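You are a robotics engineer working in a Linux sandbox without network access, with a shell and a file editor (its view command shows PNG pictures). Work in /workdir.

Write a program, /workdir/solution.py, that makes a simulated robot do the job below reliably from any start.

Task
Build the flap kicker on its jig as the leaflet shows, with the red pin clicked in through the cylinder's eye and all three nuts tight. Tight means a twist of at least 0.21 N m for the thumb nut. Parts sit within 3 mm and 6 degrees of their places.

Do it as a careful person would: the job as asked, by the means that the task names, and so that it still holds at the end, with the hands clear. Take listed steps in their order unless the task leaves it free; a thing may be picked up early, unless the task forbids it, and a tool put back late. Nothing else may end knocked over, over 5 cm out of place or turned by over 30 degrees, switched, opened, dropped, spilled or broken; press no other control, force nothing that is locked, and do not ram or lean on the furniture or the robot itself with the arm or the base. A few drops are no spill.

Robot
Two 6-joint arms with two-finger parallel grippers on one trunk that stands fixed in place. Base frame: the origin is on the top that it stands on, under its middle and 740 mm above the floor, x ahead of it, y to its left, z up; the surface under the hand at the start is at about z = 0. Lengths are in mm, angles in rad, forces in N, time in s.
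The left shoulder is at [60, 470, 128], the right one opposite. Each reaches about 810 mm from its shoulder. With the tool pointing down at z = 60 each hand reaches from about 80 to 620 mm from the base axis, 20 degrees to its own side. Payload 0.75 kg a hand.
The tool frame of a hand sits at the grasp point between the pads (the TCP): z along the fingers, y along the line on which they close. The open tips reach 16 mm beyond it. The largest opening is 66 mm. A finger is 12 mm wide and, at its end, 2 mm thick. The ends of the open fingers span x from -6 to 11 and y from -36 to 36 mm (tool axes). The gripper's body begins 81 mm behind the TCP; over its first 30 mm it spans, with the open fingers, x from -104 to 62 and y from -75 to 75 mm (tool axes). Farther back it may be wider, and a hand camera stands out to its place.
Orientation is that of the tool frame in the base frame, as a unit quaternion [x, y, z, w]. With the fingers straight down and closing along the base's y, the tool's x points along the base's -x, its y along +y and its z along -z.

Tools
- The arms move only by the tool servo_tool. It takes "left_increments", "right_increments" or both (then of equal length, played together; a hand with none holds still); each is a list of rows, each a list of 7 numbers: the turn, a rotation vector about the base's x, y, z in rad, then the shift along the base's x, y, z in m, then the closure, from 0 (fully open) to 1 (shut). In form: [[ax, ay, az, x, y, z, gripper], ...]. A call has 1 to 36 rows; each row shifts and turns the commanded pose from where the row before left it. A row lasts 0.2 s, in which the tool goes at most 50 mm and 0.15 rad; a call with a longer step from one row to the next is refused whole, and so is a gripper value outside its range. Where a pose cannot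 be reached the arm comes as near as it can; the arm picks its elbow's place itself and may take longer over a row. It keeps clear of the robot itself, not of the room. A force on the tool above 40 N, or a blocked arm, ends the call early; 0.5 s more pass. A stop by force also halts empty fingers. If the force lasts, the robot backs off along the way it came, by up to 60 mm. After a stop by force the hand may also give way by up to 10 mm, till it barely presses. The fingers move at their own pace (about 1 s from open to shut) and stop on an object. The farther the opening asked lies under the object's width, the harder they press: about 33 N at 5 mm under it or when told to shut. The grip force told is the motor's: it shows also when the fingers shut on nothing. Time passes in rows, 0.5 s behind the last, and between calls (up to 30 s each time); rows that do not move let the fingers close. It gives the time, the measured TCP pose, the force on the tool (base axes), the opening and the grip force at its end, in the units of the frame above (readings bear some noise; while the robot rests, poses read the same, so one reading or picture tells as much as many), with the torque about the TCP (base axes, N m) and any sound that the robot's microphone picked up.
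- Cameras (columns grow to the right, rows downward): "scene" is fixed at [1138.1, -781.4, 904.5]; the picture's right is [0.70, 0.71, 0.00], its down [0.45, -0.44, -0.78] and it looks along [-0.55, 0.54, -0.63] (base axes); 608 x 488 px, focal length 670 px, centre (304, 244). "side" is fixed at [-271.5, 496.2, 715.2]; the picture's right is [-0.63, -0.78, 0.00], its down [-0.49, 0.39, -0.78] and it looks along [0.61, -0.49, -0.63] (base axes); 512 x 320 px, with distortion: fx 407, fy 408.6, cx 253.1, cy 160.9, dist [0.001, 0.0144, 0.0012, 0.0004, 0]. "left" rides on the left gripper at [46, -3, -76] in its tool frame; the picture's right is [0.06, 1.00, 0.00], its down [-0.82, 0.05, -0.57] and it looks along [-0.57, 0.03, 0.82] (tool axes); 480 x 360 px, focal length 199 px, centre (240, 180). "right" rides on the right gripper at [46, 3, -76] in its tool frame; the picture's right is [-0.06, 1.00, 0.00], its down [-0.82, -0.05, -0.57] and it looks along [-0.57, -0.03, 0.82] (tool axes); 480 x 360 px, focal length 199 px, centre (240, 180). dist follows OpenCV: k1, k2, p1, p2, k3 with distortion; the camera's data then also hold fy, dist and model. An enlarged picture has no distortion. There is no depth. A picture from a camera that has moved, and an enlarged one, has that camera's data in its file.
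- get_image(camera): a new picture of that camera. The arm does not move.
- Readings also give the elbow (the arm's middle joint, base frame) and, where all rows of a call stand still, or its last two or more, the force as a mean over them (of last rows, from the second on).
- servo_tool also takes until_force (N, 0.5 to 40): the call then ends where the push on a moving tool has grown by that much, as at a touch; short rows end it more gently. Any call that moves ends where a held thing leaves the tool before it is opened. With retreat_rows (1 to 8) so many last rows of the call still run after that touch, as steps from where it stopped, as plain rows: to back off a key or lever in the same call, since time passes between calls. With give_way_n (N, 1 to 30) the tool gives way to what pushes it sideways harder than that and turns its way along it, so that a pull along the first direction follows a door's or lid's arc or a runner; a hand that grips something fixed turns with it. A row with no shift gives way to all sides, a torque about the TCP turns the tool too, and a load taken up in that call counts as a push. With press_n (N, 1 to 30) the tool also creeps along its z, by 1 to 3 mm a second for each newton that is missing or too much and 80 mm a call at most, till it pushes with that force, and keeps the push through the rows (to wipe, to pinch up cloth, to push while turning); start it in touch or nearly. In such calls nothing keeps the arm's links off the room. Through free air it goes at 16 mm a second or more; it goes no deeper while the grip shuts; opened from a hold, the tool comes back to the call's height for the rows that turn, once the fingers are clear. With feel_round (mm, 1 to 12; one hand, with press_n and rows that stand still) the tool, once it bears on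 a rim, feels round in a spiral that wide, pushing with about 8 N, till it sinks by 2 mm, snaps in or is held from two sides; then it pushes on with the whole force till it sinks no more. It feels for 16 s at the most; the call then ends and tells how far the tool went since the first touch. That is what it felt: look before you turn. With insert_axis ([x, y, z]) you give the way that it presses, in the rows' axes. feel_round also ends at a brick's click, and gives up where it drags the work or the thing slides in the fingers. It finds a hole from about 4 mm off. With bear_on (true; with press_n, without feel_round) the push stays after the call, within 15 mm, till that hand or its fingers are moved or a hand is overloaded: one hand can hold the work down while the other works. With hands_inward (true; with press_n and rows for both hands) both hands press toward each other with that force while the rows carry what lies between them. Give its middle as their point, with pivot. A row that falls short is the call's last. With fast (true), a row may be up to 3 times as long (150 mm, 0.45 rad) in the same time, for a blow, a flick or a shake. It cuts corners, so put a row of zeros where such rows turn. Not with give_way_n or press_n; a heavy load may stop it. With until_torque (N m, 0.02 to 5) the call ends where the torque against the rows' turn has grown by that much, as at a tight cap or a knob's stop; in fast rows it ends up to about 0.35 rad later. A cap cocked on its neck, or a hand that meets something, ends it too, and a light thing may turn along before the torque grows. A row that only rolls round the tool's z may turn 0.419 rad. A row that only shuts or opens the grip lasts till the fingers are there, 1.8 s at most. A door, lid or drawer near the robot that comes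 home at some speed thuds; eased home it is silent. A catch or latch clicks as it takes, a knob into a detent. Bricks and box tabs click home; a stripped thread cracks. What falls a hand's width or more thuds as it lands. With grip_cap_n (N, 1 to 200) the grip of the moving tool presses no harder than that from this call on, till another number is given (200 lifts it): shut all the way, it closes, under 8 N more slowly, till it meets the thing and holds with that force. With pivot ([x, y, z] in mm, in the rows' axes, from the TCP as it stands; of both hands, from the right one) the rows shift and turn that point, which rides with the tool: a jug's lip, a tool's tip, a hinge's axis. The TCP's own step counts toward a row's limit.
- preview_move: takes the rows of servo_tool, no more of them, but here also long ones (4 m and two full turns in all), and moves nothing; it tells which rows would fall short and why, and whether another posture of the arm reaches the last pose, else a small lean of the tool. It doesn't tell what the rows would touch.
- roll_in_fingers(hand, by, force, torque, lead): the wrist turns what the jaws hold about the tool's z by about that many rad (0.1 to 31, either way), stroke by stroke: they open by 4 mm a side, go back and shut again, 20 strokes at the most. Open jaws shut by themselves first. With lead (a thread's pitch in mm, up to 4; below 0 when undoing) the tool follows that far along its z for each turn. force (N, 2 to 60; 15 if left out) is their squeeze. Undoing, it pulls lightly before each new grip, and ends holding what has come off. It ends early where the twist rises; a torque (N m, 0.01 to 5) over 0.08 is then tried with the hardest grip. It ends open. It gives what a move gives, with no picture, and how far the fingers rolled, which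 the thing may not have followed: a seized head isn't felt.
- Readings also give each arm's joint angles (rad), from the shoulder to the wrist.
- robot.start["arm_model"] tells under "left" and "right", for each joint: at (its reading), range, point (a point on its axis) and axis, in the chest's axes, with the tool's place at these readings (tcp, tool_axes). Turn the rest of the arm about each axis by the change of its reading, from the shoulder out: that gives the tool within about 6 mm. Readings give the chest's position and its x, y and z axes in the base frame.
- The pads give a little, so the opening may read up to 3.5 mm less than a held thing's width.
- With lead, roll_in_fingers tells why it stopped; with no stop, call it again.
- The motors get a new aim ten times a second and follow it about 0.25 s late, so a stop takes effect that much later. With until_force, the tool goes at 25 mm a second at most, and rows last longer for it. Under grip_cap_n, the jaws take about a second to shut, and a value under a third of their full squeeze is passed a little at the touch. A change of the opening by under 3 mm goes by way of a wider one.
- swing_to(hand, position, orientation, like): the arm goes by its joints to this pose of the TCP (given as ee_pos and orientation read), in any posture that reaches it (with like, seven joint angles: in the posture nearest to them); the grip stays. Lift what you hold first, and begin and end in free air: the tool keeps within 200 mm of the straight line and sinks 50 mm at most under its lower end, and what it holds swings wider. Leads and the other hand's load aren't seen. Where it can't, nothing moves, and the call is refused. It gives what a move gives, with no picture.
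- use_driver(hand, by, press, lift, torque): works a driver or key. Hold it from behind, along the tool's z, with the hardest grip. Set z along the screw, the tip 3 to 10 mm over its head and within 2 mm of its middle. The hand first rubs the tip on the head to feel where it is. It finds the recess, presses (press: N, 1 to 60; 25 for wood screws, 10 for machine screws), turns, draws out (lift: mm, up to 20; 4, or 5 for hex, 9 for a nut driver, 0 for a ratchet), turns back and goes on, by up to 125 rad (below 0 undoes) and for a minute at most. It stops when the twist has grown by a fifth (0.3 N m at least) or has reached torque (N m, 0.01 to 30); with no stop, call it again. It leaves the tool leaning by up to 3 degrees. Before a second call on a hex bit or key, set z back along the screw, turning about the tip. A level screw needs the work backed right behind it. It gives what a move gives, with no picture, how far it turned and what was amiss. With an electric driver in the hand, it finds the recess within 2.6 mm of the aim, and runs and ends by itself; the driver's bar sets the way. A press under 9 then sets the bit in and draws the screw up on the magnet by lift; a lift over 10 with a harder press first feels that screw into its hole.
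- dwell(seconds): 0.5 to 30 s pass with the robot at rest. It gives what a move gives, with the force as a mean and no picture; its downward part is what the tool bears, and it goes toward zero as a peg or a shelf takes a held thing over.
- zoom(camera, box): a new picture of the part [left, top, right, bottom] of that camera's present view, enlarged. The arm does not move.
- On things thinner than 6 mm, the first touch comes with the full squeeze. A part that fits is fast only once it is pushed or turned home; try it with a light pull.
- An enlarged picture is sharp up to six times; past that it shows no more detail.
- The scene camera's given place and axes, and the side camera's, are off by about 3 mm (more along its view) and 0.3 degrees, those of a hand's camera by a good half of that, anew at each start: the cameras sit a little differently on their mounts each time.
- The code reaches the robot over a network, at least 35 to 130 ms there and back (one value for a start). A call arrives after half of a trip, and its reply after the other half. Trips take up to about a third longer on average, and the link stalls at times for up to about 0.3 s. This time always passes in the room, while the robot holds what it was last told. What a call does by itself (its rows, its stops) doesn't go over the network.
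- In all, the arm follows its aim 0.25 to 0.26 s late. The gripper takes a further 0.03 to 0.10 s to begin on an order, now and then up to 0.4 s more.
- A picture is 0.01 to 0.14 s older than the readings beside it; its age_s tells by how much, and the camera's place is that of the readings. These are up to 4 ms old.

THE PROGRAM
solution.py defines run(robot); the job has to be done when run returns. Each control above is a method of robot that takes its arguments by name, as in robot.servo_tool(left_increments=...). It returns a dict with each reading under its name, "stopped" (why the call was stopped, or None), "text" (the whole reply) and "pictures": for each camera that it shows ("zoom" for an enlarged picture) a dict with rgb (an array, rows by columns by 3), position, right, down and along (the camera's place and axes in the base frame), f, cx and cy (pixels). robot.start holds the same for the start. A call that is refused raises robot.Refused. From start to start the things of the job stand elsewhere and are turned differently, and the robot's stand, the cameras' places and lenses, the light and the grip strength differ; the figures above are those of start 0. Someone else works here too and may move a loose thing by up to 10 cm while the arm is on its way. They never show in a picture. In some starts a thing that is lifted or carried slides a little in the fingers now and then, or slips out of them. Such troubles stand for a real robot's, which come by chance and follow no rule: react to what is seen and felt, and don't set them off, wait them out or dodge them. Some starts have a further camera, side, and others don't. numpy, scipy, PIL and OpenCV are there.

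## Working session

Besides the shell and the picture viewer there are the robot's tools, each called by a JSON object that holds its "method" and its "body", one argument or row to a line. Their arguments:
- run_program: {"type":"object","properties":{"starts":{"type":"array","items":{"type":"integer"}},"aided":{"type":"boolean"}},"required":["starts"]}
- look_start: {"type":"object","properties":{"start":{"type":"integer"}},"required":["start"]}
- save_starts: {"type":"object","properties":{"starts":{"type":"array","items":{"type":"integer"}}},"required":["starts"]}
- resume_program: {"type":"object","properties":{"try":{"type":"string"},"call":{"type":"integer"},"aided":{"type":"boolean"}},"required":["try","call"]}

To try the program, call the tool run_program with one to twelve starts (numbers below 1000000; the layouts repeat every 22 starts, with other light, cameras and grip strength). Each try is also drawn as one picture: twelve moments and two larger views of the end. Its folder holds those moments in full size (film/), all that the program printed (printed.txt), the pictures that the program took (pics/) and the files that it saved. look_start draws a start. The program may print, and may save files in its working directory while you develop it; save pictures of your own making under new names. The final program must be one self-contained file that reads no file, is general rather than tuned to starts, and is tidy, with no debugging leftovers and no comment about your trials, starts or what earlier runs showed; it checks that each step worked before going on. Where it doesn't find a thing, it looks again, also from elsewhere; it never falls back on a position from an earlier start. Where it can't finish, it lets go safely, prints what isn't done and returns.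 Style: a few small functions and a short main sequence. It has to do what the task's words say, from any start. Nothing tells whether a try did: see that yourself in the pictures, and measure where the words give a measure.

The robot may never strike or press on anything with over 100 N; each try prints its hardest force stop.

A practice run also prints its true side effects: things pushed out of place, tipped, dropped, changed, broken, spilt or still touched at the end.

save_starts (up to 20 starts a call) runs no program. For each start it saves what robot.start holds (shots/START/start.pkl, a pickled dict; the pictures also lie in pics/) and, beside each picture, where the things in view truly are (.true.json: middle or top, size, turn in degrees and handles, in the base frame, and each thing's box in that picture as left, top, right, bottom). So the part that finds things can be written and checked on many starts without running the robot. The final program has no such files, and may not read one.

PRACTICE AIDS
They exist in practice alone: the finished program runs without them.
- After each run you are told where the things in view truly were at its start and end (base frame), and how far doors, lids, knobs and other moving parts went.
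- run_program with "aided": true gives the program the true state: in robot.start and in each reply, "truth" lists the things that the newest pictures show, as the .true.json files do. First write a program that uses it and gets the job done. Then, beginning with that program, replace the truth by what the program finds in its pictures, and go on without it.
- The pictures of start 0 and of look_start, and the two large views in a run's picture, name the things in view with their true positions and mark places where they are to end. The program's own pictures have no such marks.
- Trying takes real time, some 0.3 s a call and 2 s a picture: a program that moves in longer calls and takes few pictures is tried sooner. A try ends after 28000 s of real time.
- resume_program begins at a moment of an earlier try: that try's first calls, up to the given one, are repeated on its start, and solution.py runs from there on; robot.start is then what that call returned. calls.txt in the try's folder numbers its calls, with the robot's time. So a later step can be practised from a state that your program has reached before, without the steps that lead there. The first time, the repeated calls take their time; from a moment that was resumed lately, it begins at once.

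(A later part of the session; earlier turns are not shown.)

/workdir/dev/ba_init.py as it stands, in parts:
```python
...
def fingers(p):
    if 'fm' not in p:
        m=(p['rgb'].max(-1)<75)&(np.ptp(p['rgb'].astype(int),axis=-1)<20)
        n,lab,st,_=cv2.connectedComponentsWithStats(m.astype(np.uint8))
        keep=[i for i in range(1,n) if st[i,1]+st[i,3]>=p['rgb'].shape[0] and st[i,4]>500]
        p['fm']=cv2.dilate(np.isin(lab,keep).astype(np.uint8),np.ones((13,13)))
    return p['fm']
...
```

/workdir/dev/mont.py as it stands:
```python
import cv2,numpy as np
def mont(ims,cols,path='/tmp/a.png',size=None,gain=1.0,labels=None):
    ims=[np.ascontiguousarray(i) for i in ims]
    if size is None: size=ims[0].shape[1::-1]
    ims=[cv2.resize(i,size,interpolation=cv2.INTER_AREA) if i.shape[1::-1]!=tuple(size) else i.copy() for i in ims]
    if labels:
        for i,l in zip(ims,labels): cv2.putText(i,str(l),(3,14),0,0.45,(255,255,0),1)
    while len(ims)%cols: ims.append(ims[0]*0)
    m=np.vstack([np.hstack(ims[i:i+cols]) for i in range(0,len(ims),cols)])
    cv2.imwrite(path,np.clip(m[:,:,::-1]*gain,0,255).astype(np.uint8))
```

View /tmp/a.png

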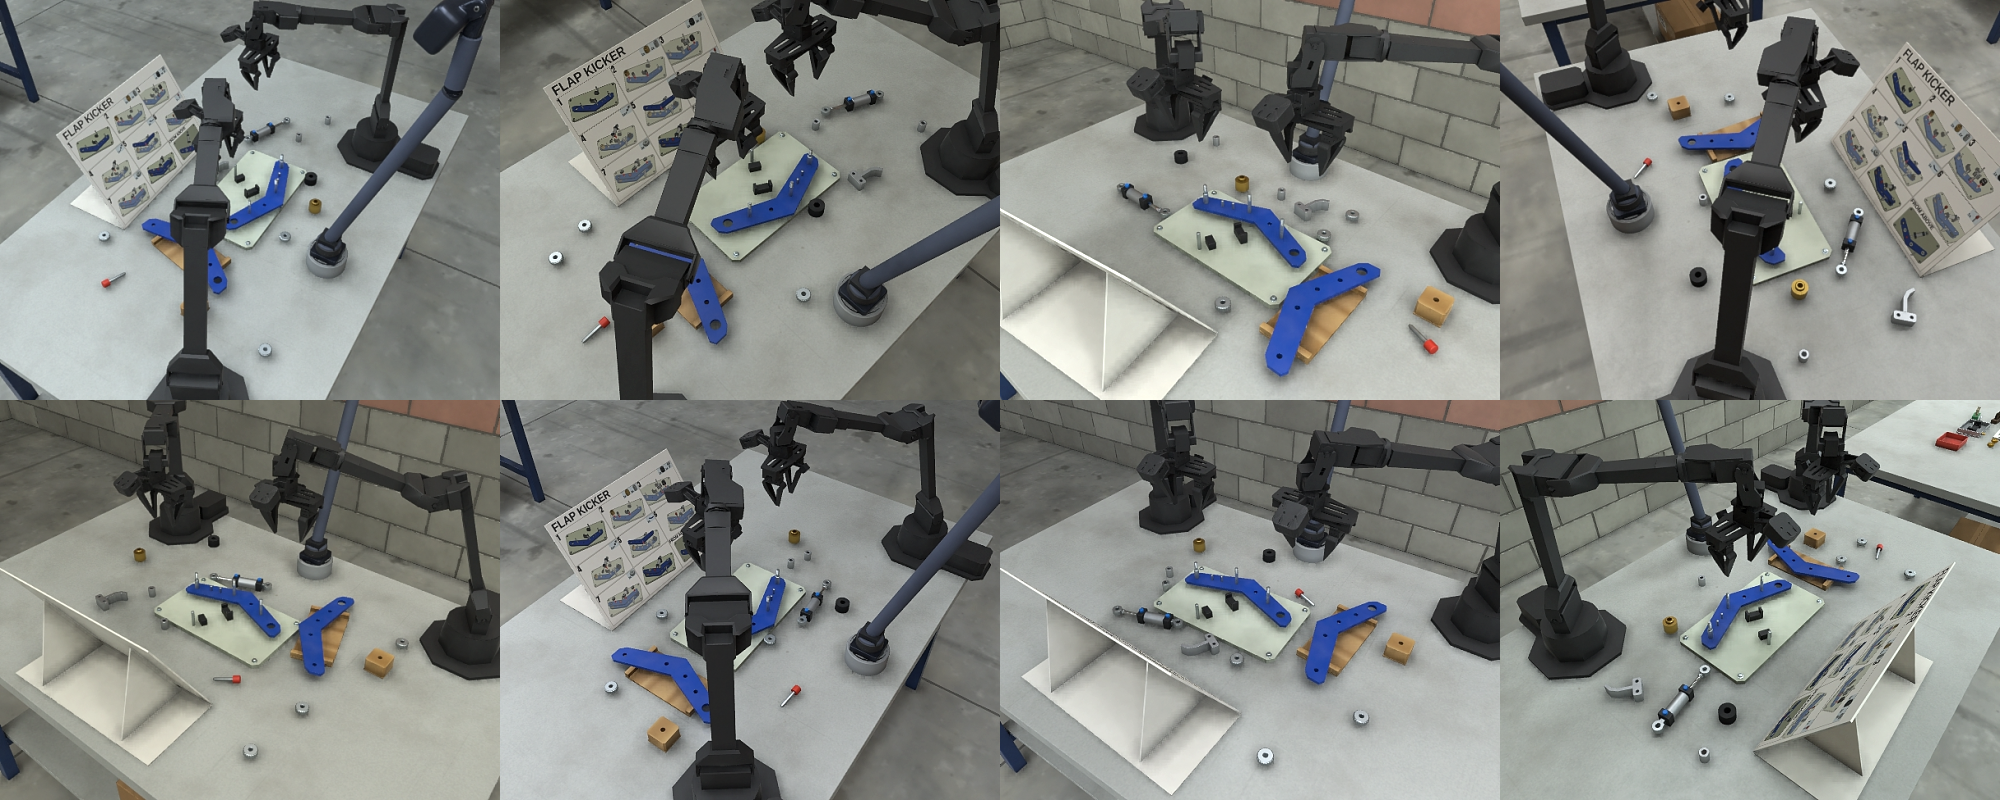

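```bash
cd /workdir; df -h . | tail -1; mkdir -p src; cat > src/10_geometry.py <<'E'
"""Builds the flap kicker on its jig with two arms and their hand cameras.

Lengths are in mm, angles in rad. Poses are 4 x 4 matrices in the jig's frame: its origin lies on
the table under the knee of the lower plate, x points away from the robot and z up.
"""
import itertools

import cv2
import numpy as np
from numpy.linalg import inv, norm
from scipy.optimize import least_squares
from scipy.spatial import ConvexHull
from scipy.spatial.transform import Rotation

X, Y, Z = range(3)
DEGREE = np.pi / 180


class Trouble(Exception):
    """A step has not worked."""


# ---------------------------------------------------------------- geometry

def shift(x=0, y=0, z=0):
    T = np.eye(4)
    T[:3, 3] = x, y, z
    return T


def turn(axis, angle):
    """A turn about one axis, or a stack of them for an array of angles."""
    T = np.tile(np.eye(4), np.shape(angle) + (1, 1))
    i, j = (axis + 1) % 3, (axis + 2) % 3
    T[..., i, i] = T[..., j, j] = np.cos(angle)
    T[..., j, i], T[..., i, j] = np.sin(angle), -np.sin(angle)
    return T


def to_vector(T):
    return np.r_[Rotation.from_matrix(T[:3, :3]).as_rotvec(), T[:3, 3]]


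def to_pose(vector):
    T = shift(*vector[3:])
    T[:3, :3] = Rotation.from_rotvec(vector[:3]).as_matrix()
    return T


def carry(T, points):
    """The points moved by a pose, or by each of a stack of poses."""
    moved = np.atleast_2d(points) @ np.swapaxes(T[..., :3, :3], -1, -2) + T[..., None, :3, 3]
    return moved[..., 0, :] if np.ndim(points) == 1 else moved


def circle(radius, count=16):
    angles = (np.arange(count) + 0.5) * 2 * np.pi / count
    return radius * np.c_[np.cos(angles), np.sin(angles)]


def rectangle(x0, x1, y0, y1, chamfer=0):
    c = chamfer
    if not c:
        return np.array([(x0, y0), (x1, y0), (x1, y1), (x0, y1)], float)
    return np.array([(x0 + c, y0), (x1 - c, y0), (x1, y0 + c), (x1, y1 - c),
                     (x1 - c, y1), (x0 + c, y1), (x0, y1 - c), (x0, y0 + c)], float)


def at_height(xy, z):
    return np.c_[xy, np.full(len(xy), z)]


def segment(a, b, pitch):
    """Points along a line, each followed by the line's direction."""
    a, b = np.array(a, float), np.array(b, float)
    count = max(2, int(norm(b - a) / pitch))
    share = (np.arange(count)[:, None] + 0.5) / count
    return np.c_[a + share * (b - a), np.tile((b - a) / norm(b - a), (count, 1))]


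class Shape:
    """A rigid thing: its sharp edges, its round sides, its convex solids and its coloured spots."""

    def __init__(self, pitch=1.5):
        self.pitch, self.edges = pitch, np.zeros((0, 6))
        self.barrels, self.solids, self.planes, self.spots = [], [], [], []

    def line(self, a, b):
        self.edges = np.r_[self.edges, segment(a, b, self.pitch)]

    def outline(self, corners, z, frame=shift()):
        corners = carry(frame, at_height(corners, z))
        for a, b in zip(corners, np.roll(corners, -1, 0)):
            self.line(a, b)

    def rim(self, radius, z, frame=shift()):
        unit = circle(1, max(12, int(2 * np.pi * radius / self.pitch)))
        tangents = at_height(unit[:, ::-1] * [-1, 1], 0) @ frame[:3, :3].T
        self.edges = np.r_[self.edges, np.c_[carry(frame, at_height(radius * unit, z)), tangents]]

    def hull(self, points):
        self.solids.append(np.array(points, float))
        self.planes.append(np.unique(ConvexHull(points).equations.round(6), axis=0))

    def prism(self, corners, z0, z1, frame=shift()):
        self.hull(carry(frame, np.r_[at_height(corners, z0), at_height(corners, z1)]))

    def barrel(self, radius, z0, z1, frame=shift()):
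        self.barrels.append((radius, z0, z1, frame))
        self.prism(circle(radius), z0, z1, frame)

    def paint(self, colour, xy, z, frame=shift()):
        self.spots.append((colour, carry(frame, at_height(xy, z))))

    def hides(self, points, eye, margin=-0.4):
        """Which of the points the solids hide from the eye."""
        hidden = np.zeros(len(points), bool)
        for planes in self.planes:
            gap = points @ planes[:, :3].T + planes[:, 3] - margin
            slope = (eye - points) @ planes[:, :3].T + 1e-9
            enters = np.where(slope < 0, -gap / slope, 0).max(1)
            hidden |= enters < np.where(slope > 0, -gap / slope, 1).min(1)
        return hidden

    def seen_from(self, eye):
        """The edges and outlines that show from the eye."""
        edges = [self.edges]
        for radius, z0, z1, frame in self.barrels:
            x, y, _ = carry(inv(frame), eye)
            spread = np.arccos(radius / max(radius, np.hypot(x, y)))
            for side in turn(Z, np.arctan2(y, x) + np.array([spread, -spread])):
                edges.append(segment(*carry(frame @ side, [(radius, 0, z0), (radius, 0, z1)]), self.pitch))
        edges = np.vstack(edges)
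        return edges[~self.hides(edges[:, :3], eye)]

    def corners(self):
        return np.vstack(self.solids)


E
cat > src/20_shapes.py <<'E'
# ---------------------------------------------------------------- the things of the job

LEFT_LEG = [(28, 0), (82, 138), (76, 150), (50, 150), (36, 138), (-28, 0)]
RIGHT_LEG = [(-28, 0), (26, -138), (40, -150), (66, -150), (72, -138), (28, 0)]
BIG_HOLE, PIN_HOLE, POST = shift(52, 122), shift(12.7, 30.1), shift(147.7, -40.5)
STUDS = [shift(32.3, 76.1), shift(10, -28), shift(45.3, -126)]
DOWELS = [shift(23, -63.9), shift(31.5, -87.9)]
RAM_AXIS = PIN_HOLE @ turn(Z, np.arctan2(*(POST - PIN_HOLE)[[Y, X], 3]))
LOWER_TOP, UPPER_TOP, STUD_TOP = 30, 64, 79.2


def add_plate(shape, z):
    for height in (z, z + 8):
        shape.outline(LEFT_LEG + RIGHT_LEG[1:-1], height)
    for leg in (LEFT_LEG, RIGHT_LEG):
        shape.prism(leg, z, z + 8)
    along = np.linspace(-135, 135, 28)
    for across in (-14, 14):
        shape.paint("blue", np.c_[across + abs(along) * np.where(along > 0, 0.43, 0.355), along], z + 8)
    shape.pitch = 2
    shape.rim(10.5, z + 8, BIG_HOLE)
    shape.rim(4.5, z + 8, PIN_HOLE)


def jig_shape():
    shape = Shape(4)
    base = rectangle(-25, 175, -170, 170, 12)
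    shape.outline(base, 12)
    shape.prism(base, 0, 12)
    add_plate(shape, LOWER_TOP - 8)
    pegs = [(stud, 4, STUD_TOP) for stud in STUDS] + [(dowel, 3, 45.7) for dowel in DOWELS] + [(POST, 4, 52)]
    for frame, radius, top in pegs:
        shape.barrel(radius, 12, top - 1, frame)
        shape.rim(radius - 1, top, frame)
    shape.barrel(6, LOWER_TOP, 55, STUDS[2])
    shape.prism(rectangle(59, 73, -15, 15), 12, 29, RAM_AXIS)
    shape.prism(rectangle(116, 132, -13, 13), 12, 29, RAM_AXIS)
    for side in (1, -1):
        shape.prism(rectangle(59, 73, 15 * side, 21 * side), 12, 38, RAM_AXIS)
    return shape


def plate_shape():
    shape = Shape(4)
    add_plate(shape, 0)
    for stud in STUDS:
        shape.rim(4.5, 8, stud)
    return shape


def tube_shape(radius, bore, height, colour):
    shape = Shape()
    shape.barrel(radius, 0.6, height - 0.6)
    shape.rim(radius - 0.55, height)
    shape.rim(bore + 0.35, height - 0.3)
    shape.rim(radius, 0.6)
    shape.paint(colour, circle((radius + bore) / 2), height)
    return shape


def bush_shape():
    shape = Shape()
    shape.barrel(17, 7, 33)
    shape.barrel(10, 0, 38.4)
    for radius, z in ((17, 7), (17, 33), (10, 38.4), (8.6, 40), (5.9, 40)):
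        shape.rim(radius, z)
    shape.paint("gold", circle(14), 33)
    return shape


def nut_shape():
    shape = Shape()
    shape.prism(circle(13), 5, 17)
    shape.prism(circle(14.7), 5, 15.5)
    shape.prism(circle(8), 0, 5)
    shape.rim(12.85, 17)
    shape.rim(4.6, 16.7)
    shape.paint("grey", circle(9), 17)
    return shape


def finger_shape():
    """The origin lies between the two holes; the blade points along -y."""
    shape = Shape()
    block = rectangle(-21.7, 21.7, -8.76, 8.76, 2.9)
    blade = np.array([(-3.87, -8.76), (-3.87, -39.1), (-8.65, -50.9), (-19.5, -60.1),
                      (-15.75, -65.5), (-2, -55.5), (3.87, -39.3), (3.87, -8.76)])
    shape.outline(block, 25)
    shape.prism(block, 0, 25)
    for a, b in zip(blade, blade[1:]):
        shape.line([*a, 25], [*b, 25])
    for k in range(3):
        shape.prism(blade[[k, k + 1, 6 - k, 7 - k]], 0, 25)
    for x in (-12.7, 12.7):
        shape.rim(3.6, 25, shift(x))
    shape.paint("grey", np.c_[np.zeros(8), np.linspace(4, -36, 8)], 25)
    return shape


def cylinder_shape():
    """The origin lies under the rod's eye; the rear eye lies along +x."""
    shape = Shape(2)
    for eye in (shift(), shift(152.5)):
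        shape.barrel(11, 8, 20, eye)
        shape.rim(11, 20, eye)
        shape.rim(5, 19.6, eye)
    for block in (shift(64), shift(129)):
        shape.prism(rectangle(-8, 8, -14, 14), 0, 28, block)
        shape.outline(rectangle(-7.8, 7.8, -13.7, 13.7), 27.5, block)
        shape.barrel(5, 28, 34.5, block)
        shape.rim(4.9, 34.5, block)
        shape.paint("blue", circle(2, 8), 35, block)
        shape.paint("dark", rectangle(-4, 4, -10, 10), 28, block)
    lengthwise = shift(z=14) @ turn(Y, np.pi / 2)
    shape.barrel(13, 72, 121, lengthwise)
    shape.barrel(4, 20, 56, lengthwise)
    return shape


def pin_shape():
    """The origin lies under the head; the shaft points along -z."""
    shape = Shape()
    shape.barrel(9, 0.5, 15)
    shape.rim(8.7, 0)
    shape.rim(8.4, 15.8)
    shape.barrel(4, -39, 0)
    shape.rim(2.2, -45.8)
    shape.prism(circle(2.2), -46, -39)
    for z in (4, 8, 12):
        shape.paint("red", circle(9), z)
    shape.paint("red", circle(5), 16)
    return shape


def block_shape():
    shape = Shape(2)
    top = rectangle(-24.5, 24.5, -24.5, 24.5, 4)
    shape.outline(top, 34)
    shape.rim(4.7, 34)
    shape.prism(top, 0, 34)
    shape.paint("gold", circle(18), 34)
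    return shape


E
cat > src/30_arm.py <<'E'
# ---------------------------------------------------------------- arms

SHOULDER, UPPER_ARM, FOREARM, WRIST = (60, 470, 127.9), (59.55, 0, 300), 300, 199.7
LOWEST = np.array([-2.4, -1.2, 0.42, -1.9, 0.3, -2.95])
HIGHEST = np.array([2.4, 1.18, 2.75, 1.9, 2.12, 2.95])
FRICTION = np.array([3.2, 8, 10.5, 4, 4, 5]) / 1000  # how far each joint trails its motor's aim
FULL_OPENING = 66
DOWN = turn(Y, np.pi)


def links(q, side):
    """The frames of the elbow, the wrist and the tool at these joint angles."""
    q = np.moveaxis(q, -1, 0)
    shoulder = shift(*np.multiply(SHOULDER, (1, side, 1))) @ turn(Z, -side * q[0]) @ turn(Y, q[1])
    elbow = shoulder @ shift(*UPPER_ARM) @ turn(Y, q[2])
    wrist = elbow @ shift(z=FOREARM) @ turn(Z, -side * q[3]) @ turn(Y, q[4])
    return elbow, wrist, wrist @ shift(z=WRIST) @ turn(Z, -side * q[5])


def joints_for(T, side):
    """The joint angles for tool poses. Out of reach, the elbow is stretched past its limit."""
    x, y, z = np.moveaxis(T[..., :3, 3] - WRIST * T[..., :3, 2] - np.multiply(SHOULDER, (1, side, 1)), -1, 0)
    upper, crook = norm(UPPER_ARM), np.arctan2(UPPER_ARM[X], UPPER_ARM[Z])
    bend = np.arccos(np.clip((x * x + y * y + z * z - upper ** 2 - FOREARM ** 2) / (2 * upper * FOREARM), -1, 1))
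    waist = np.arctan2(y, x)
    rise = np.arctan2(np.hypot(x, y), z) - np.arctan2(FOREARM * np.sin(bend), upper + FOREARM * np.cos(bend))
    M = turn(Y, -rise - bend) @ turn(Z, -waist) @ T
    return np.stack([-side * waist, rise - crook, bend + crook, -side * np.arctan2(M[..., 1, 2], M[..., 0, 2]),
                     np.arccos(np.clip(M[..., 2, 2], -1, 1)), -side * np.arctan2(M[..., 2, 1], -M[..., 2, 0])], -1)


def finger_corners(opening, side):
    """The lower and the upper solid of one gripper finger, in the tool's frame."""
    tip = at_height(rectangle(-1.65, 8.4, 0.3, 1.6), 16.4)
    middle = at_height(rectangle(-18, 18, 4.6, 21), -28)
    root = at_height(rectangle(-28, 26, 6, 36), -48)
    top = at_height(rectangle(-28, 26, 6, 40), -80)
    place = lambda *rings: (np.vstack(rings) + (0, opening / 2, 0)) * (1, side, 1)
    return place(tip, middle), place(middle, root, top)


def gripper_shape(opening):
    """The fingers, with the edges that the hand's own camera sees against the table."""
    shape = Shape(1.5)
    for side in (1, -1):
        for solid in finger_corners(opening, side):
            shape.hull(solid)
        a, b, c, d, e = (np.array([(8.37, 0.3, 16.39), (-1.65, 0.3, 16.39), (-17.75, 4.69, -30),
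                                   (8.37, 1.62, 16.39), (16.6, 19.85, -25)]) + (0, opening / 2, 0)) * (1, side, 1)
        for line in ((a, b), (b, c), (d, e)):
            shape.line(*line)
    return shape


class Arm:
    """One arm: what it has learned about its own errors, where it is, and how it moves."""

    def __init__(self, robot, name):
        self.robot, self.name, self.side = robot, name, 1 if name == "left" else -1
        self.base, self.offsets = shift(), np.zeros(6)
        self.read(robot.start)
        self.aim, self.heading, self.closure = self.q.copy(), np.zeros(6), 0.0
        self.mount = inv(self.tool()) @ camera_place(robot.start["pictures"][name])
        self.sightings = []

    def read(self, reply):
        tool = links(np.delete(reply[self.name + "_joint angles"], 2), self.side)[-1]
        tool[:3, 3] = reply[self.name + "_ee_pos"]
        self.q, self.opening = joints_for(tool, self.side), reply[self.name + "_gripper_width"]
        self.reply = reply

    def tool(self, q=None):
        return self.base @ links((self.q if q is None else q) + self.offsets, self.side)[-1]

    def joints(self, tool):
        return joints_for(inv(self.base) @ tool, self.side) - self.offsets

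    def send(self, aims, **options):
        """Leads the motors' aim through these joint angles."""
        for first in range(0, len(aims), 36):
            poses = links(np.vstack([self.aim, aims[first:first + 36]]), self.side)[-1]
            rows = [[*to_vector(b @ inv(a))[:3], *(b - a)[:3, 3] / 1000, self.closure] for a, b in zip(poses, poses[1:])]
            reply = self.robot.servo_tool(**{self.name + "_increments": np.array(rows).tolist()}, **options)
            self.read(reply)
            self.aim = aims[first:first + 36][-1]
            if reply["stopped"]:
                self.aim, self.heading = self.q.copy(), np.zeros(6)
                raise Trouble(f"the {self.name} arm was stopped: {reply['stopped']}")

    def follow(self, path):
        """Passes through joint angles. Where a joint turns back, its aim jumps over the friction."""
        aims, aim = [], self.aim
        for step in np.diff(np.vstack([self.q, path]), axis=0):
            heading = np.where(abs(step) > 2e-4, np.sign(step), self.heading)
            aim = aim + step + (heading - self.heading) * FRICTION
            self.heading = heading
            aims.append(aim)
        self.send(aims + [aim])

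    def go(self, *vias):
        """Moves along straight lines in joint space, easing in and out."""
        knots = np.vstack([self.q, *vias])
        dense = np.vstack([np.linspace(a, b, 20) for a, b in zip(knots, knots[1:])])
        tools = self.tool(dense)
        effort = np.maximum(norm(np.diff(tools[:, :3, 3], axis=0), axis=1) / 40,
                            norm(np.diff(tools[:, :3, :3], axis=0), axis=(1, 2)) / 0.16)
        done = np.r_[0, np.cumsum(effort + 1e-9)]
        pace = np.ones(int(done[-1]) + 4)
        pace[:2], pace[-2:] = (0.3, 0.7), (0.5, 0.2)
        self.follow(np.stack([np.interp(np.cumsum(pace) / pace.sum() * done[-1], done, q) for q in dense.T], 1))

    def settle(self, tool, within=0.0012, tries=8):
        """Nudges the joints until their readings match a pose close by."""
        wanted = self.joints(tool)
        for _ in range(tries):
            off = abs(wanted - self.q) > within
            if not off.any():
                return
            self.follow([np.where(off, wanted, self.q)])

    def grip(self, opening):
        self.closure = float(np.clip(1 - opening / FULL_OPENING, 0, 1))
        self.send([self.aim] * 3)


E
cat > src/40_vision.py <<'E'
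# ---------------------------------------------------------------- vision

VIEW_SIZE = np.array([480, 360])


def camera_place(shot):
    T = shift(*shot["position"])
    T[:3, :3] = Rotation.from_matrix(np.transpose([shot["right"], shot["down"], shot["along"]])).as_matrix()
    return T


def sample(image, pixels):
    pixels = np.clip(pixels - 0.5, -9, 9999).astype(np.float32)
    return cv2.remap(image, pixels[..., 0], pixels[..., 1], cv2.INTER_LINEAR, borderMode=cv2.BORDER_REPLICATE)


class Picture:
    """A picture from a hand camera, with the camera's place and what may block its view."""

    def __init__(self, arm, shot):
        self.arm, self.q, self.gripper = arm, arm.q, gripper_shape(arm.opening)
        self.f, self.centre = shot["f"], np.array([shot["cx"], shot["cy"]])
        self.size = np.array(shot["rgb"].shape[1::-1])
        self.rgb = cv2.GaussianBlur(shot["rgb"].astype(np.float32), (0, 0), 0.7)
        self.tone = 16 * np.sqrt(self.rgb)

    @property
    def tool(self):
        return self.arm.tool(self.q)

    @property
    def place(self):
        return self.tool @ self.arm.mount

    def project(self, points):
        """The pixels and depths of points."""
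        seen = carry(inv(self.place), points)
        return self.centre + self.f * seen[..., :2] / np.maximum(seen[..., 2:], 1), seen[..., 2]

    def shows(self, points, blockers):
        pixels, depth = self.project(points)
        shown = np.all((pixels > 3) & (pixels < self.size - 3), -1) & (depth > 20)
        for shape, T in blockers:
            back = inv(T)
            shown[shown] = ~shape.hides(carry(back, points[shown]), carry(back, self.place[:3, 3]), 0.5)
        return shown


def snap(arm, points=None, margin=0.0):
    """A picture from the hand's camera, enlarged to these points and a margin around them."""
    if points is None:
        return Picture(arm, arm.robot.get_image(camera=arm.name)["pictures"][arm.name])
    lens = arm.robot.start["pictures"][arm.name]
    seen = carry(inv(arm.tool() @ arm.mount), points)
    scale = lens["f"] / np.maximum(seen[:, 2:], 20)
    pixels = seen[:, :2] * scale + (lens["cx"], lens["cy"])
    low, high = (np.clip(p, 0, VIEW_SIZE) for p in ((pixels - margin * scale).min(0), (pixels + margin * scale).max(0)))
    size = np.ceil(np.clip(((high - low) / VIEW_SIZE).max(), 1 / 6, 0.99) * 120) * VIEW_SIZE / 120
    corner = np.clip((low + high - size) / 2, 0, VIEW_SIZE - size).round()
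    box = [int(v) for v in (*corner, *corner + size)]
    return Picture(arm, arm.robot.zoom(camera=arm.name, box=box)["pictures"]["zoom"])


def find_edges(picture, pixels, normals, reach):
    """How far along each normal the clearest edge within reach lies, and how strong it is."""
    steps = np.arange(-np.ceil(reach) - 1, np.ceil(reach) + 1.1, 0.5)
    lines = pixels[:, None] + steps[:, None] * normals[:, None]
    along = (normals[:, ::-1] * [1, -1])[:, None]
    profile = sum(sample(picture.tone, lines + k * along) for k in (-1.2, 0, 1.2)) / 3
    slope = norm(profile[:, 2:] - profile[:, :-2], axis=-1) / np.sqrt(3)
    a, b, c, steps = slope[:, :-2], slope[:, 1:-1], slope[:, 2:], steps[2:-2]
    peaks = b * ((b >= a) & (b > c))
    best = np.argmax(np.sqrt(peaks) * np.exp(-0.5 * (steps / reach) ** 2), 1)
    a, b, c, peaks = (v[np.arange(len(pixels)), best] for v in (a, b, c, peaks))
    return steps[best] + 0.25 * np.clip((a - c) / np.minimum(a - 2 * b + c, -1e-6), -2, 2), peaks


def fit(shape, T, picture, spread, reaches, blockers=(), about=None):
    """Moves a shape until its edges lie on those in the picture.

    spread tells how far the pose may be off (three turns and three shifts, in the frame about);
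    reaches are the distances at which edges are sought, round by round.
    Gives the pose, the share of the edges that were found, and the information gained.
    """
    about = T if about is None else about
    start, total, prior = T, np.zeros(6), np.diag(1 / np.square(spread))
    edges = shape.seen_from(carry(inv(T), picture.place[:3, 3]))
    edges = edges[picture.shows(carry(T, edges[:, :3]), blockers)]
    if len(edges) < 12:
        return T, 0.0, 0 * prior
    for reach in reaches:
        points = carry(T, edges[:, :3])
        pixels, depth = picture.project(points)
        tangents = picture.project(points + 0.1 * edges[:, 3:] @ T[:3, :3].T)[0] - pixels
        normals = tangents[:, ::-1] * [1, -1] / (norm(tangents, axis=1, keepdims=True) + 1e-9)
        reach = max(1.8, reach * picture.f / np.median(depth))
        gaps, strength = find_edges(picture, pixels, normals, reach)
        pull = np.c_[normals * picture.f, -np.sum(normals * (pixels - picture.centre), 1)] / depth[:, None]
        pull = pull @ picture.place[:3, :3].T @ about[:3, :3]
        J = np.c_[np.cross(carry(inv(about), points), pull), pull]
        trust, step = np.clip(strength / 3 - 0.4, 0, 1), np.zeros(6)
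        for _ in range(6):
            miss = (gaps - J @ step) / (reach / 2.5)
            weight = trust / (1 + miss ** 2) ** 2 / reach ** 2
            information = J.T @ (weight[:, None] * J)
            step = np.linalg.solve(information + prior, J.T @ (weight * gaps) - prior @ total)
        total += step
        T = about @ to_pose(total) @ inv(about) @ start
    return T, np.mean(trust * (abs(miss) < 1.8)), information


COLOURS = {
    "blue": lambda r, g, b: b > 1.7 * r + 0.1,
    "red": lambda r, g, b: r > 1.9 * g + 0.1,
    "gold": lambda r, g, b: (r > 1.5 * b + 0.05) & (r < 1.9 * g),
    "dark": lambda r, g, b: r + g + b < 1.7,
    "grey": lambda r, g, b: (r + g + b > 1.7) & (r < 1.3 * b) & (b < 1.3 * r),
}


class TopView:
    """Pictures merged into views from straight above, one for each height that is asked for."""

    def __init__(self, pictures, low, high, cell=1.5):
        self.pictures, self.cell, self.layers = pictures, cell, {}
        self.xy = np.stack(np.meshgrid(*(np.arange(a, b, cell) for a, b in zip(low, high)), indexing="ij"), -1)

    def layer(self, z):
        """The direction of the edges at this height, and where each colour shows."""
        if z not in self.layers:
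            points = np.dstack([self.xy, np.full(self.xy.shape[:2], z)])
            sums = np.zeros(points.shape[:2] + (6,), np.float32)
            for picture in self.pictures:
                pixels, depth = picture.project(points)
                rays = picture.place[:3, 3] - points
                weight = sample(self.free_view(picture), pixels) * (depth > 20) * (rays[..., 2] / norm(rays, axis=-1)) ** 8
                tone = sample(picture.tone, pixels)
                dx, dy = cv2.Sobel(tone, -1, 0, 1) / 8, cv2.Sobel(tone, -1, 1, 0) / 8
                xx, yy, xy = (dx * dx).mean(-1), (dy * dy).mean(-1), (dx * dy).mean(-1)
                edges = np.dstack([xx - yy, 2 * xy]) / (xx + yy + 6)[..., None]
                colour = (tone / np.percentile(picture.tone[::4, ::4], 65, axis=(0, 1))) ** 2
                sums += np.dstack([edges, colour, np.ones(weight.shape)]) * weight[..., None]
            means = sums / (sums[..., 5:] + 1e-4)
            self.layers[z] = {name: (test(*np.moveaxis(means[..., 2:5], -1, 0)) & (means[..., 5] > 0.5)).astype(np.float32)
                              for name, test in COLOURS.items()}
            self.layers[z]["edges"] = np.ascontiguousarray(means[..., :2])
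        return self.layers[z]

    @staticmethod
    def free_view(picture):
        """Weights that fade out toward the picture's border and the gripper's fingers."""
        free = np.pad(np.ones(picture.size[::-1] - 2, np.uint8), 1)
        for solid in picture.gripper.solids:
            pixels = picture.project(carry(picture.tool, solid))[0]
            cv2.fillConvexPoly(free, cv2.convexHull(np.clip(pixels, -3e4, 3e4).astype(np.int32)), 0)
        return np.clip((cv2.distanceTransform(free, cv2.DIST_L2, 3) - 4) / 25, 0, 1)

    def match(self, shape, rest):
        """How well the shape in this resting pose suits each place of the view."""
        eye = carry(inv(rest), (0, 0, 1e4))
        edges = shape.seen_from(eye)
        edges = edges[~shape.hides(edges[:, :3] + eye * 1.5e-4, eye, 0.7)]
        x, y, _ = (edges[:, 3:] @ rest[:3, :3].T).T
        marks = [("edges", edges[:, :3], np.c_[y * y - x * x, -2 * x * y] / len(edges))]
        spots = [(colour, points[~shape.hides(points, eye)]) for colour, points in shape.spots]
        count = sum(len(points) for _, points in spots)
        marks += [(colour, points, np.full((len(points), 1), 1 / max(count, 1))) for colour, points in spots]
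        score = np.zeros(self.xy.shape[:2], np.float32)
        for name, points, values in marks:
            points = carry(rest, points)
            levels = (points[:, 2] / 3).round() * 3
            for z in np.unique(levels):
                cells = (points[levels == z, :2] / self.cell).round().astype(int)
                low, high = np.minimum(cells.min(0), 0), np.maximum(cells.max(0), 0)
                stamp = np.zeros((*(high - low + 1), values.shape[1]), np.float32)
                np.add.at(stamp, tuple((cells - low).T), values[levels == z])
                field = cv2.copyMakeBorder(self.layer(z)[name], -low[0], high[0], -low[1], high[1], cv2.BORDER_CONSTANT)
                score += cv2.matchTemplate(field, stamp, cv2.TM_CCORR)
        return score

    def search(self, shape, rests, count=1, allowed=True):
        """The likeliest poses of a shape, each with its score."""
        best, which = np.full(self.xy.shape[:2], -1.0), np.zeros(self.xy.shape[:2], int)
        for k, rest in enumerate(rests):
            score = self.match(shape, rest)
            best, which = np.maximum(best, score), np.where(score > best, k, which)
        best, found = np.where(allowed, best, -1), []
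        for _ in range(count):
            cell = np.unravel_index(best.argmax(), best.shape)
            found.append((best[cell], shift(*self.xy[cell]) @ rests[which[cell]]))
            best[norm(self.xy - self.xy[cell], axis=-1) < 15] = -1
        return found


E
cat > dev/build.sh <<'E'
#!/bin/bash
cd /workdir; cat src/*.py > dev/main.py
E
chmod +x dev/build.sh; dev/build.sh; cat > /tmp/a.py <<'E'
import sys; sys.path.insert(0,'/workdir/dev')
from main import *
import main,pickle
from mont import mont
np.set_printoptions(precision=2,suppress=True,linewidth=200)
class Rb: pass
res=[];ims=[]
for i in range(20):
    rb=Rb(); rb.start=pickle.load(open(f'/workdir/shots/{i}/start.pkl','rb'))
    for h in ('left','right'):
        a=Arm(rb,h); p=Picture(a,rb.start['pictures'][h]); g=gripper_shape(66); g.planes=[]
        T,q,info=fit(g,a.tool(),p,[.003]*3+[3]*3,(6,4,2,1,.5,.5),about=p.place)
        m=inv(T)@p.place
        res.append(np.r_[to_vector(inv(a.mount)@m)*[57,57,57,1,1,1],q,a.mount[:3,3],p.f])
        print(i,h,res[-1])
print(np.mean(res,0),np.std(res,0))
E
OMP_NUM_THREADS=1 python3 /tmp/a.py
```

```text
/dev/vda        252G  1.7G   80G   3% /
0 left [  0.04   0.02  -0.05   0.35  -0.3    2.64   1.    45.96  -2.27 -75.89 198.6 ]
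0 right [  0.03   0.01  -0.08   2.55  -0.56  -1.94   1.    47.57   1.63 -75.1  198.6 ]
1 left [  0.02   0.02   0.01  -0.86  -0.91  -1.43   1.    46.87  -2.17 -75.96 198.6 ]
1 right [  0.    -0.01   0.05   2.24  -0.85  -1.54   1.    45.59   1.82 -75.85 198.6 ]
2 left [  0.01  -0.01   0.16  -2.3    0.63   1.61   0.98  46.62  -1.91 -75.72 198.6 ]
2 right [  0.    -0.03   0.09   0.96   0.89   0.92   1.    46.6    1.67 -75.32 198.6 ]
3 left [ -0.     0.02   0.03   1.02   0.62  -3.62   0.99  47.5   -2.95 -75.96 198.6 ]
3 right [  0.02  -0.     0.     0.37  -0.42  -2.58   1.    44.67   2.71 -75.46 198.6 ]
4 left [  0.05  -0.    -0.07  -3.37  -1.54   0.95   1.    46.35  -2.02 -75.82 198.6 ]
4 right [ -0.03  -0.01   0.05   0.38   0.87  -0.41   0.98  46.36   1.76 -75.48 198.6 ]
5 left [  0.02   0.03  -0.07   1.22  -1.09   0.8    0.99  46.54  -3.58 -76.13 198.6 ]
5 right [  0.    -0.02  -0.13  -1.71   1.23  -2.22   0.99  46.45   4.06 -75.66 198.6 ]
6 left [  0.    -0.     0.07   0.2   -0.49   2.97   1.    46.46  -3.62 -76.08 198.6 ]
6 right [ -0.05  -0.02  -0.01  -3.27   2.2    1.02   1.    46.64   4.25 -75.65 198.6 ]
7 left [  0.01   0.01   0.02  -0.16   0.67  -2.37   1.    46.86  -3.49 -76.   198.6 ]
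7 right [  0.03  -0.    -0.1    1.07  -0.26  -2.28   0.99  45.61   3.16 -75.74 198.6 ]
8 left [ -0.     0.01   0.11   0.1    0.04  -1.09   1.    46.28  -3.48 -75.87 198.6 ]
8 right [ -0.03  -0.04  -0.03  -2.41   2.88   0.39   1.    46.98   4.23 -75.49 198.6 ]
9 left [ -0.     0.02  -0.07   1.64  -0.88  -1.02   1.    46.87  -3.53 -76.1  198.6 ]
9 right [  0.03  -0.01  -0.02  -0.83  -0.38  -2.99   1.    46.14   3.76 -75.49 198.6 ]
10 left [  0.     0.02  -0.14   0.67  -0.11  -4.63   1.    46.79  -2.44 -75.66 198.6 ]
10 right [  0.04  -0.    -0.08   1.8   -1.21  -1.15   1.    45.53   1.88 -75.4  198.6 ]
11 left [ -0.04   0.01   0.01  -0.14   0.67  -2.43   1.    46.83  -3.25 -75.87 198.6 ]
11 right [ -0.01  -0.    -0.11  -0.48   0.22  -1.02   1.    45.52   4.09 -75.05 198.6 ]
12 left [  0.03   0.02  -0.01  -0.9    1.11   0.75   1.    47.16  -3.2  -76.1  198.6 ]
12 right [ -0.     0.01  -0.15  -0.17  -1.44  -2.29   1.    45.28   3.91 -75.54 198.6 ]
13 left [  0.03   0.01  -0.07  -1.4   -0.89  -2.56   0.99  46.15  -2.41 -75.77 198.6 ]
13 right [  0.04   0.     0.03   1.57  -0.16  -2.8    0.99  46.8    1.76 -75.45 198.6 ]
14 left [  0.01   0.04  -0.07   2.35   1.    -3.03   1.    46.84  -3.75 -76.28 198.6 ]
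14 right [  0.05  -0.01  -0.06  -1.1   -1.4   -0.93   1.    46.18   4.24 -75.6  198.6 ]
15 left [  0.02   0.03  -0.08  -0.83  -1.     2.74   1.    45.67  -2.71 -75.75 198.6 ]
15 right [ -0.    -0.04   0.07  -0.67   2.66   3.21   1.    48.29   2.19 -75.49 198.6 ]
16 left [  0.02   0.02   0.06  -0.45  -1.28  -2.96   0.99  45.97  -2.42 -75.85 198.6 ]
16 right [  0.02   0.01  -0.03   1.32  -0.08   4.33   1.    47.57   2.28 -75.61 198.6 ]
17 left [  0.01   0.03  -0.     2.48   0.18  -2.62   1.    46.07  -3.51 -75.65 198.6 ]
17 right [  0.03  -0.01  -0.03  -1.32   1.4    0.89   1.    47.4    3.87 -75.38 198.6 ]
18 left [  0.02   0.04  -0.07   0.32  -1.87   0.28   1.    45.48  -2.82 -76.17 198.6 ]
18 right [  0.01  -0.02  -0.07  -0.4    0.19  -2.23   1.    47.61   2.79 -75.54 198.6 ]
19 left [  0.01   0.01  -0.03  -0.95   0.02   1.46   0.98  46.92  -3.6  -75.91 198.6 ]
19 right [  0.01  -0.02  -0.04  -0.62   0.53  -0.03   0.99  46.4    4.25 -75.43 198.6 ]
[  0.01   0.    -0.02  -0.04   0.02  -0.68   1.    46.48   0.03 -75.71 198.6 ] [0.02 0.02 0.07 1.46 1.11 2.11 0.01 0.73 3.1  0.28 0.  ]
```

```bash
cd /workdir; cat > dev/truth.py <<'E'
import json,glob,numpy as np
def truth(i):
    th={}
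    for f in glob.glob(f'/workdir/shots/{i%22}/pics/*.true.json'):
        for t in json.load(open(f))['things']: th[t['name'],tuple(t['centre'])]=t
    return list(th.values())
E
cat > /tmp/a.py <<'E'
import sys; sys.path.insert(0,'/workdir/dev')
from truth import *; import cv2
im=np.full((900,1400,3),255,np.uint8); P=lambda x,y:(int(700-y),int(800-x))
for x in range(-100,801,100): cv2.line(im,P(x,-700),P(x,700),(220,)*3); cv2.putText(im,str(x),P(x,700),0,.4,0)
for y in range(-600,601,100): cv2.line(im,P(-100,y),P(800,y),(220,)*3); cv2.putText(im,str(y),P(-90,y),0,.4,0)
for s in (1,-1): cv2.circle(im,P(60,470*s),102,0); cv2.circle(im,P(60,470*s),595,(200,200,0))
cv2.circle(im,P(0,0),48,0)
C={'spacer sleeve':(128,128,128),'pivot bush':(0,160,200),'flap finger':(0,160,0),'nose roller':(0,0,0),'air cylinder':(255,0,0),'lock pin':(0,0,255),'thumb nut':(200,0,200),'pin block':(50,100,150)}
for i in range(20):
    for t in truth(i):
        if t['name'] in C: cv2.circle(im,P(*t['centre'][:2]),6,C[t['name']],-1); cv2.putText(im,str(i),P(t['centre'][0],t['centre'][1]-7),0,.35,C[t['name']])
cv2.imwrite('/tmp/a.png',im)
E
python3 /tmp/a.py
```

```text
(no output)
```

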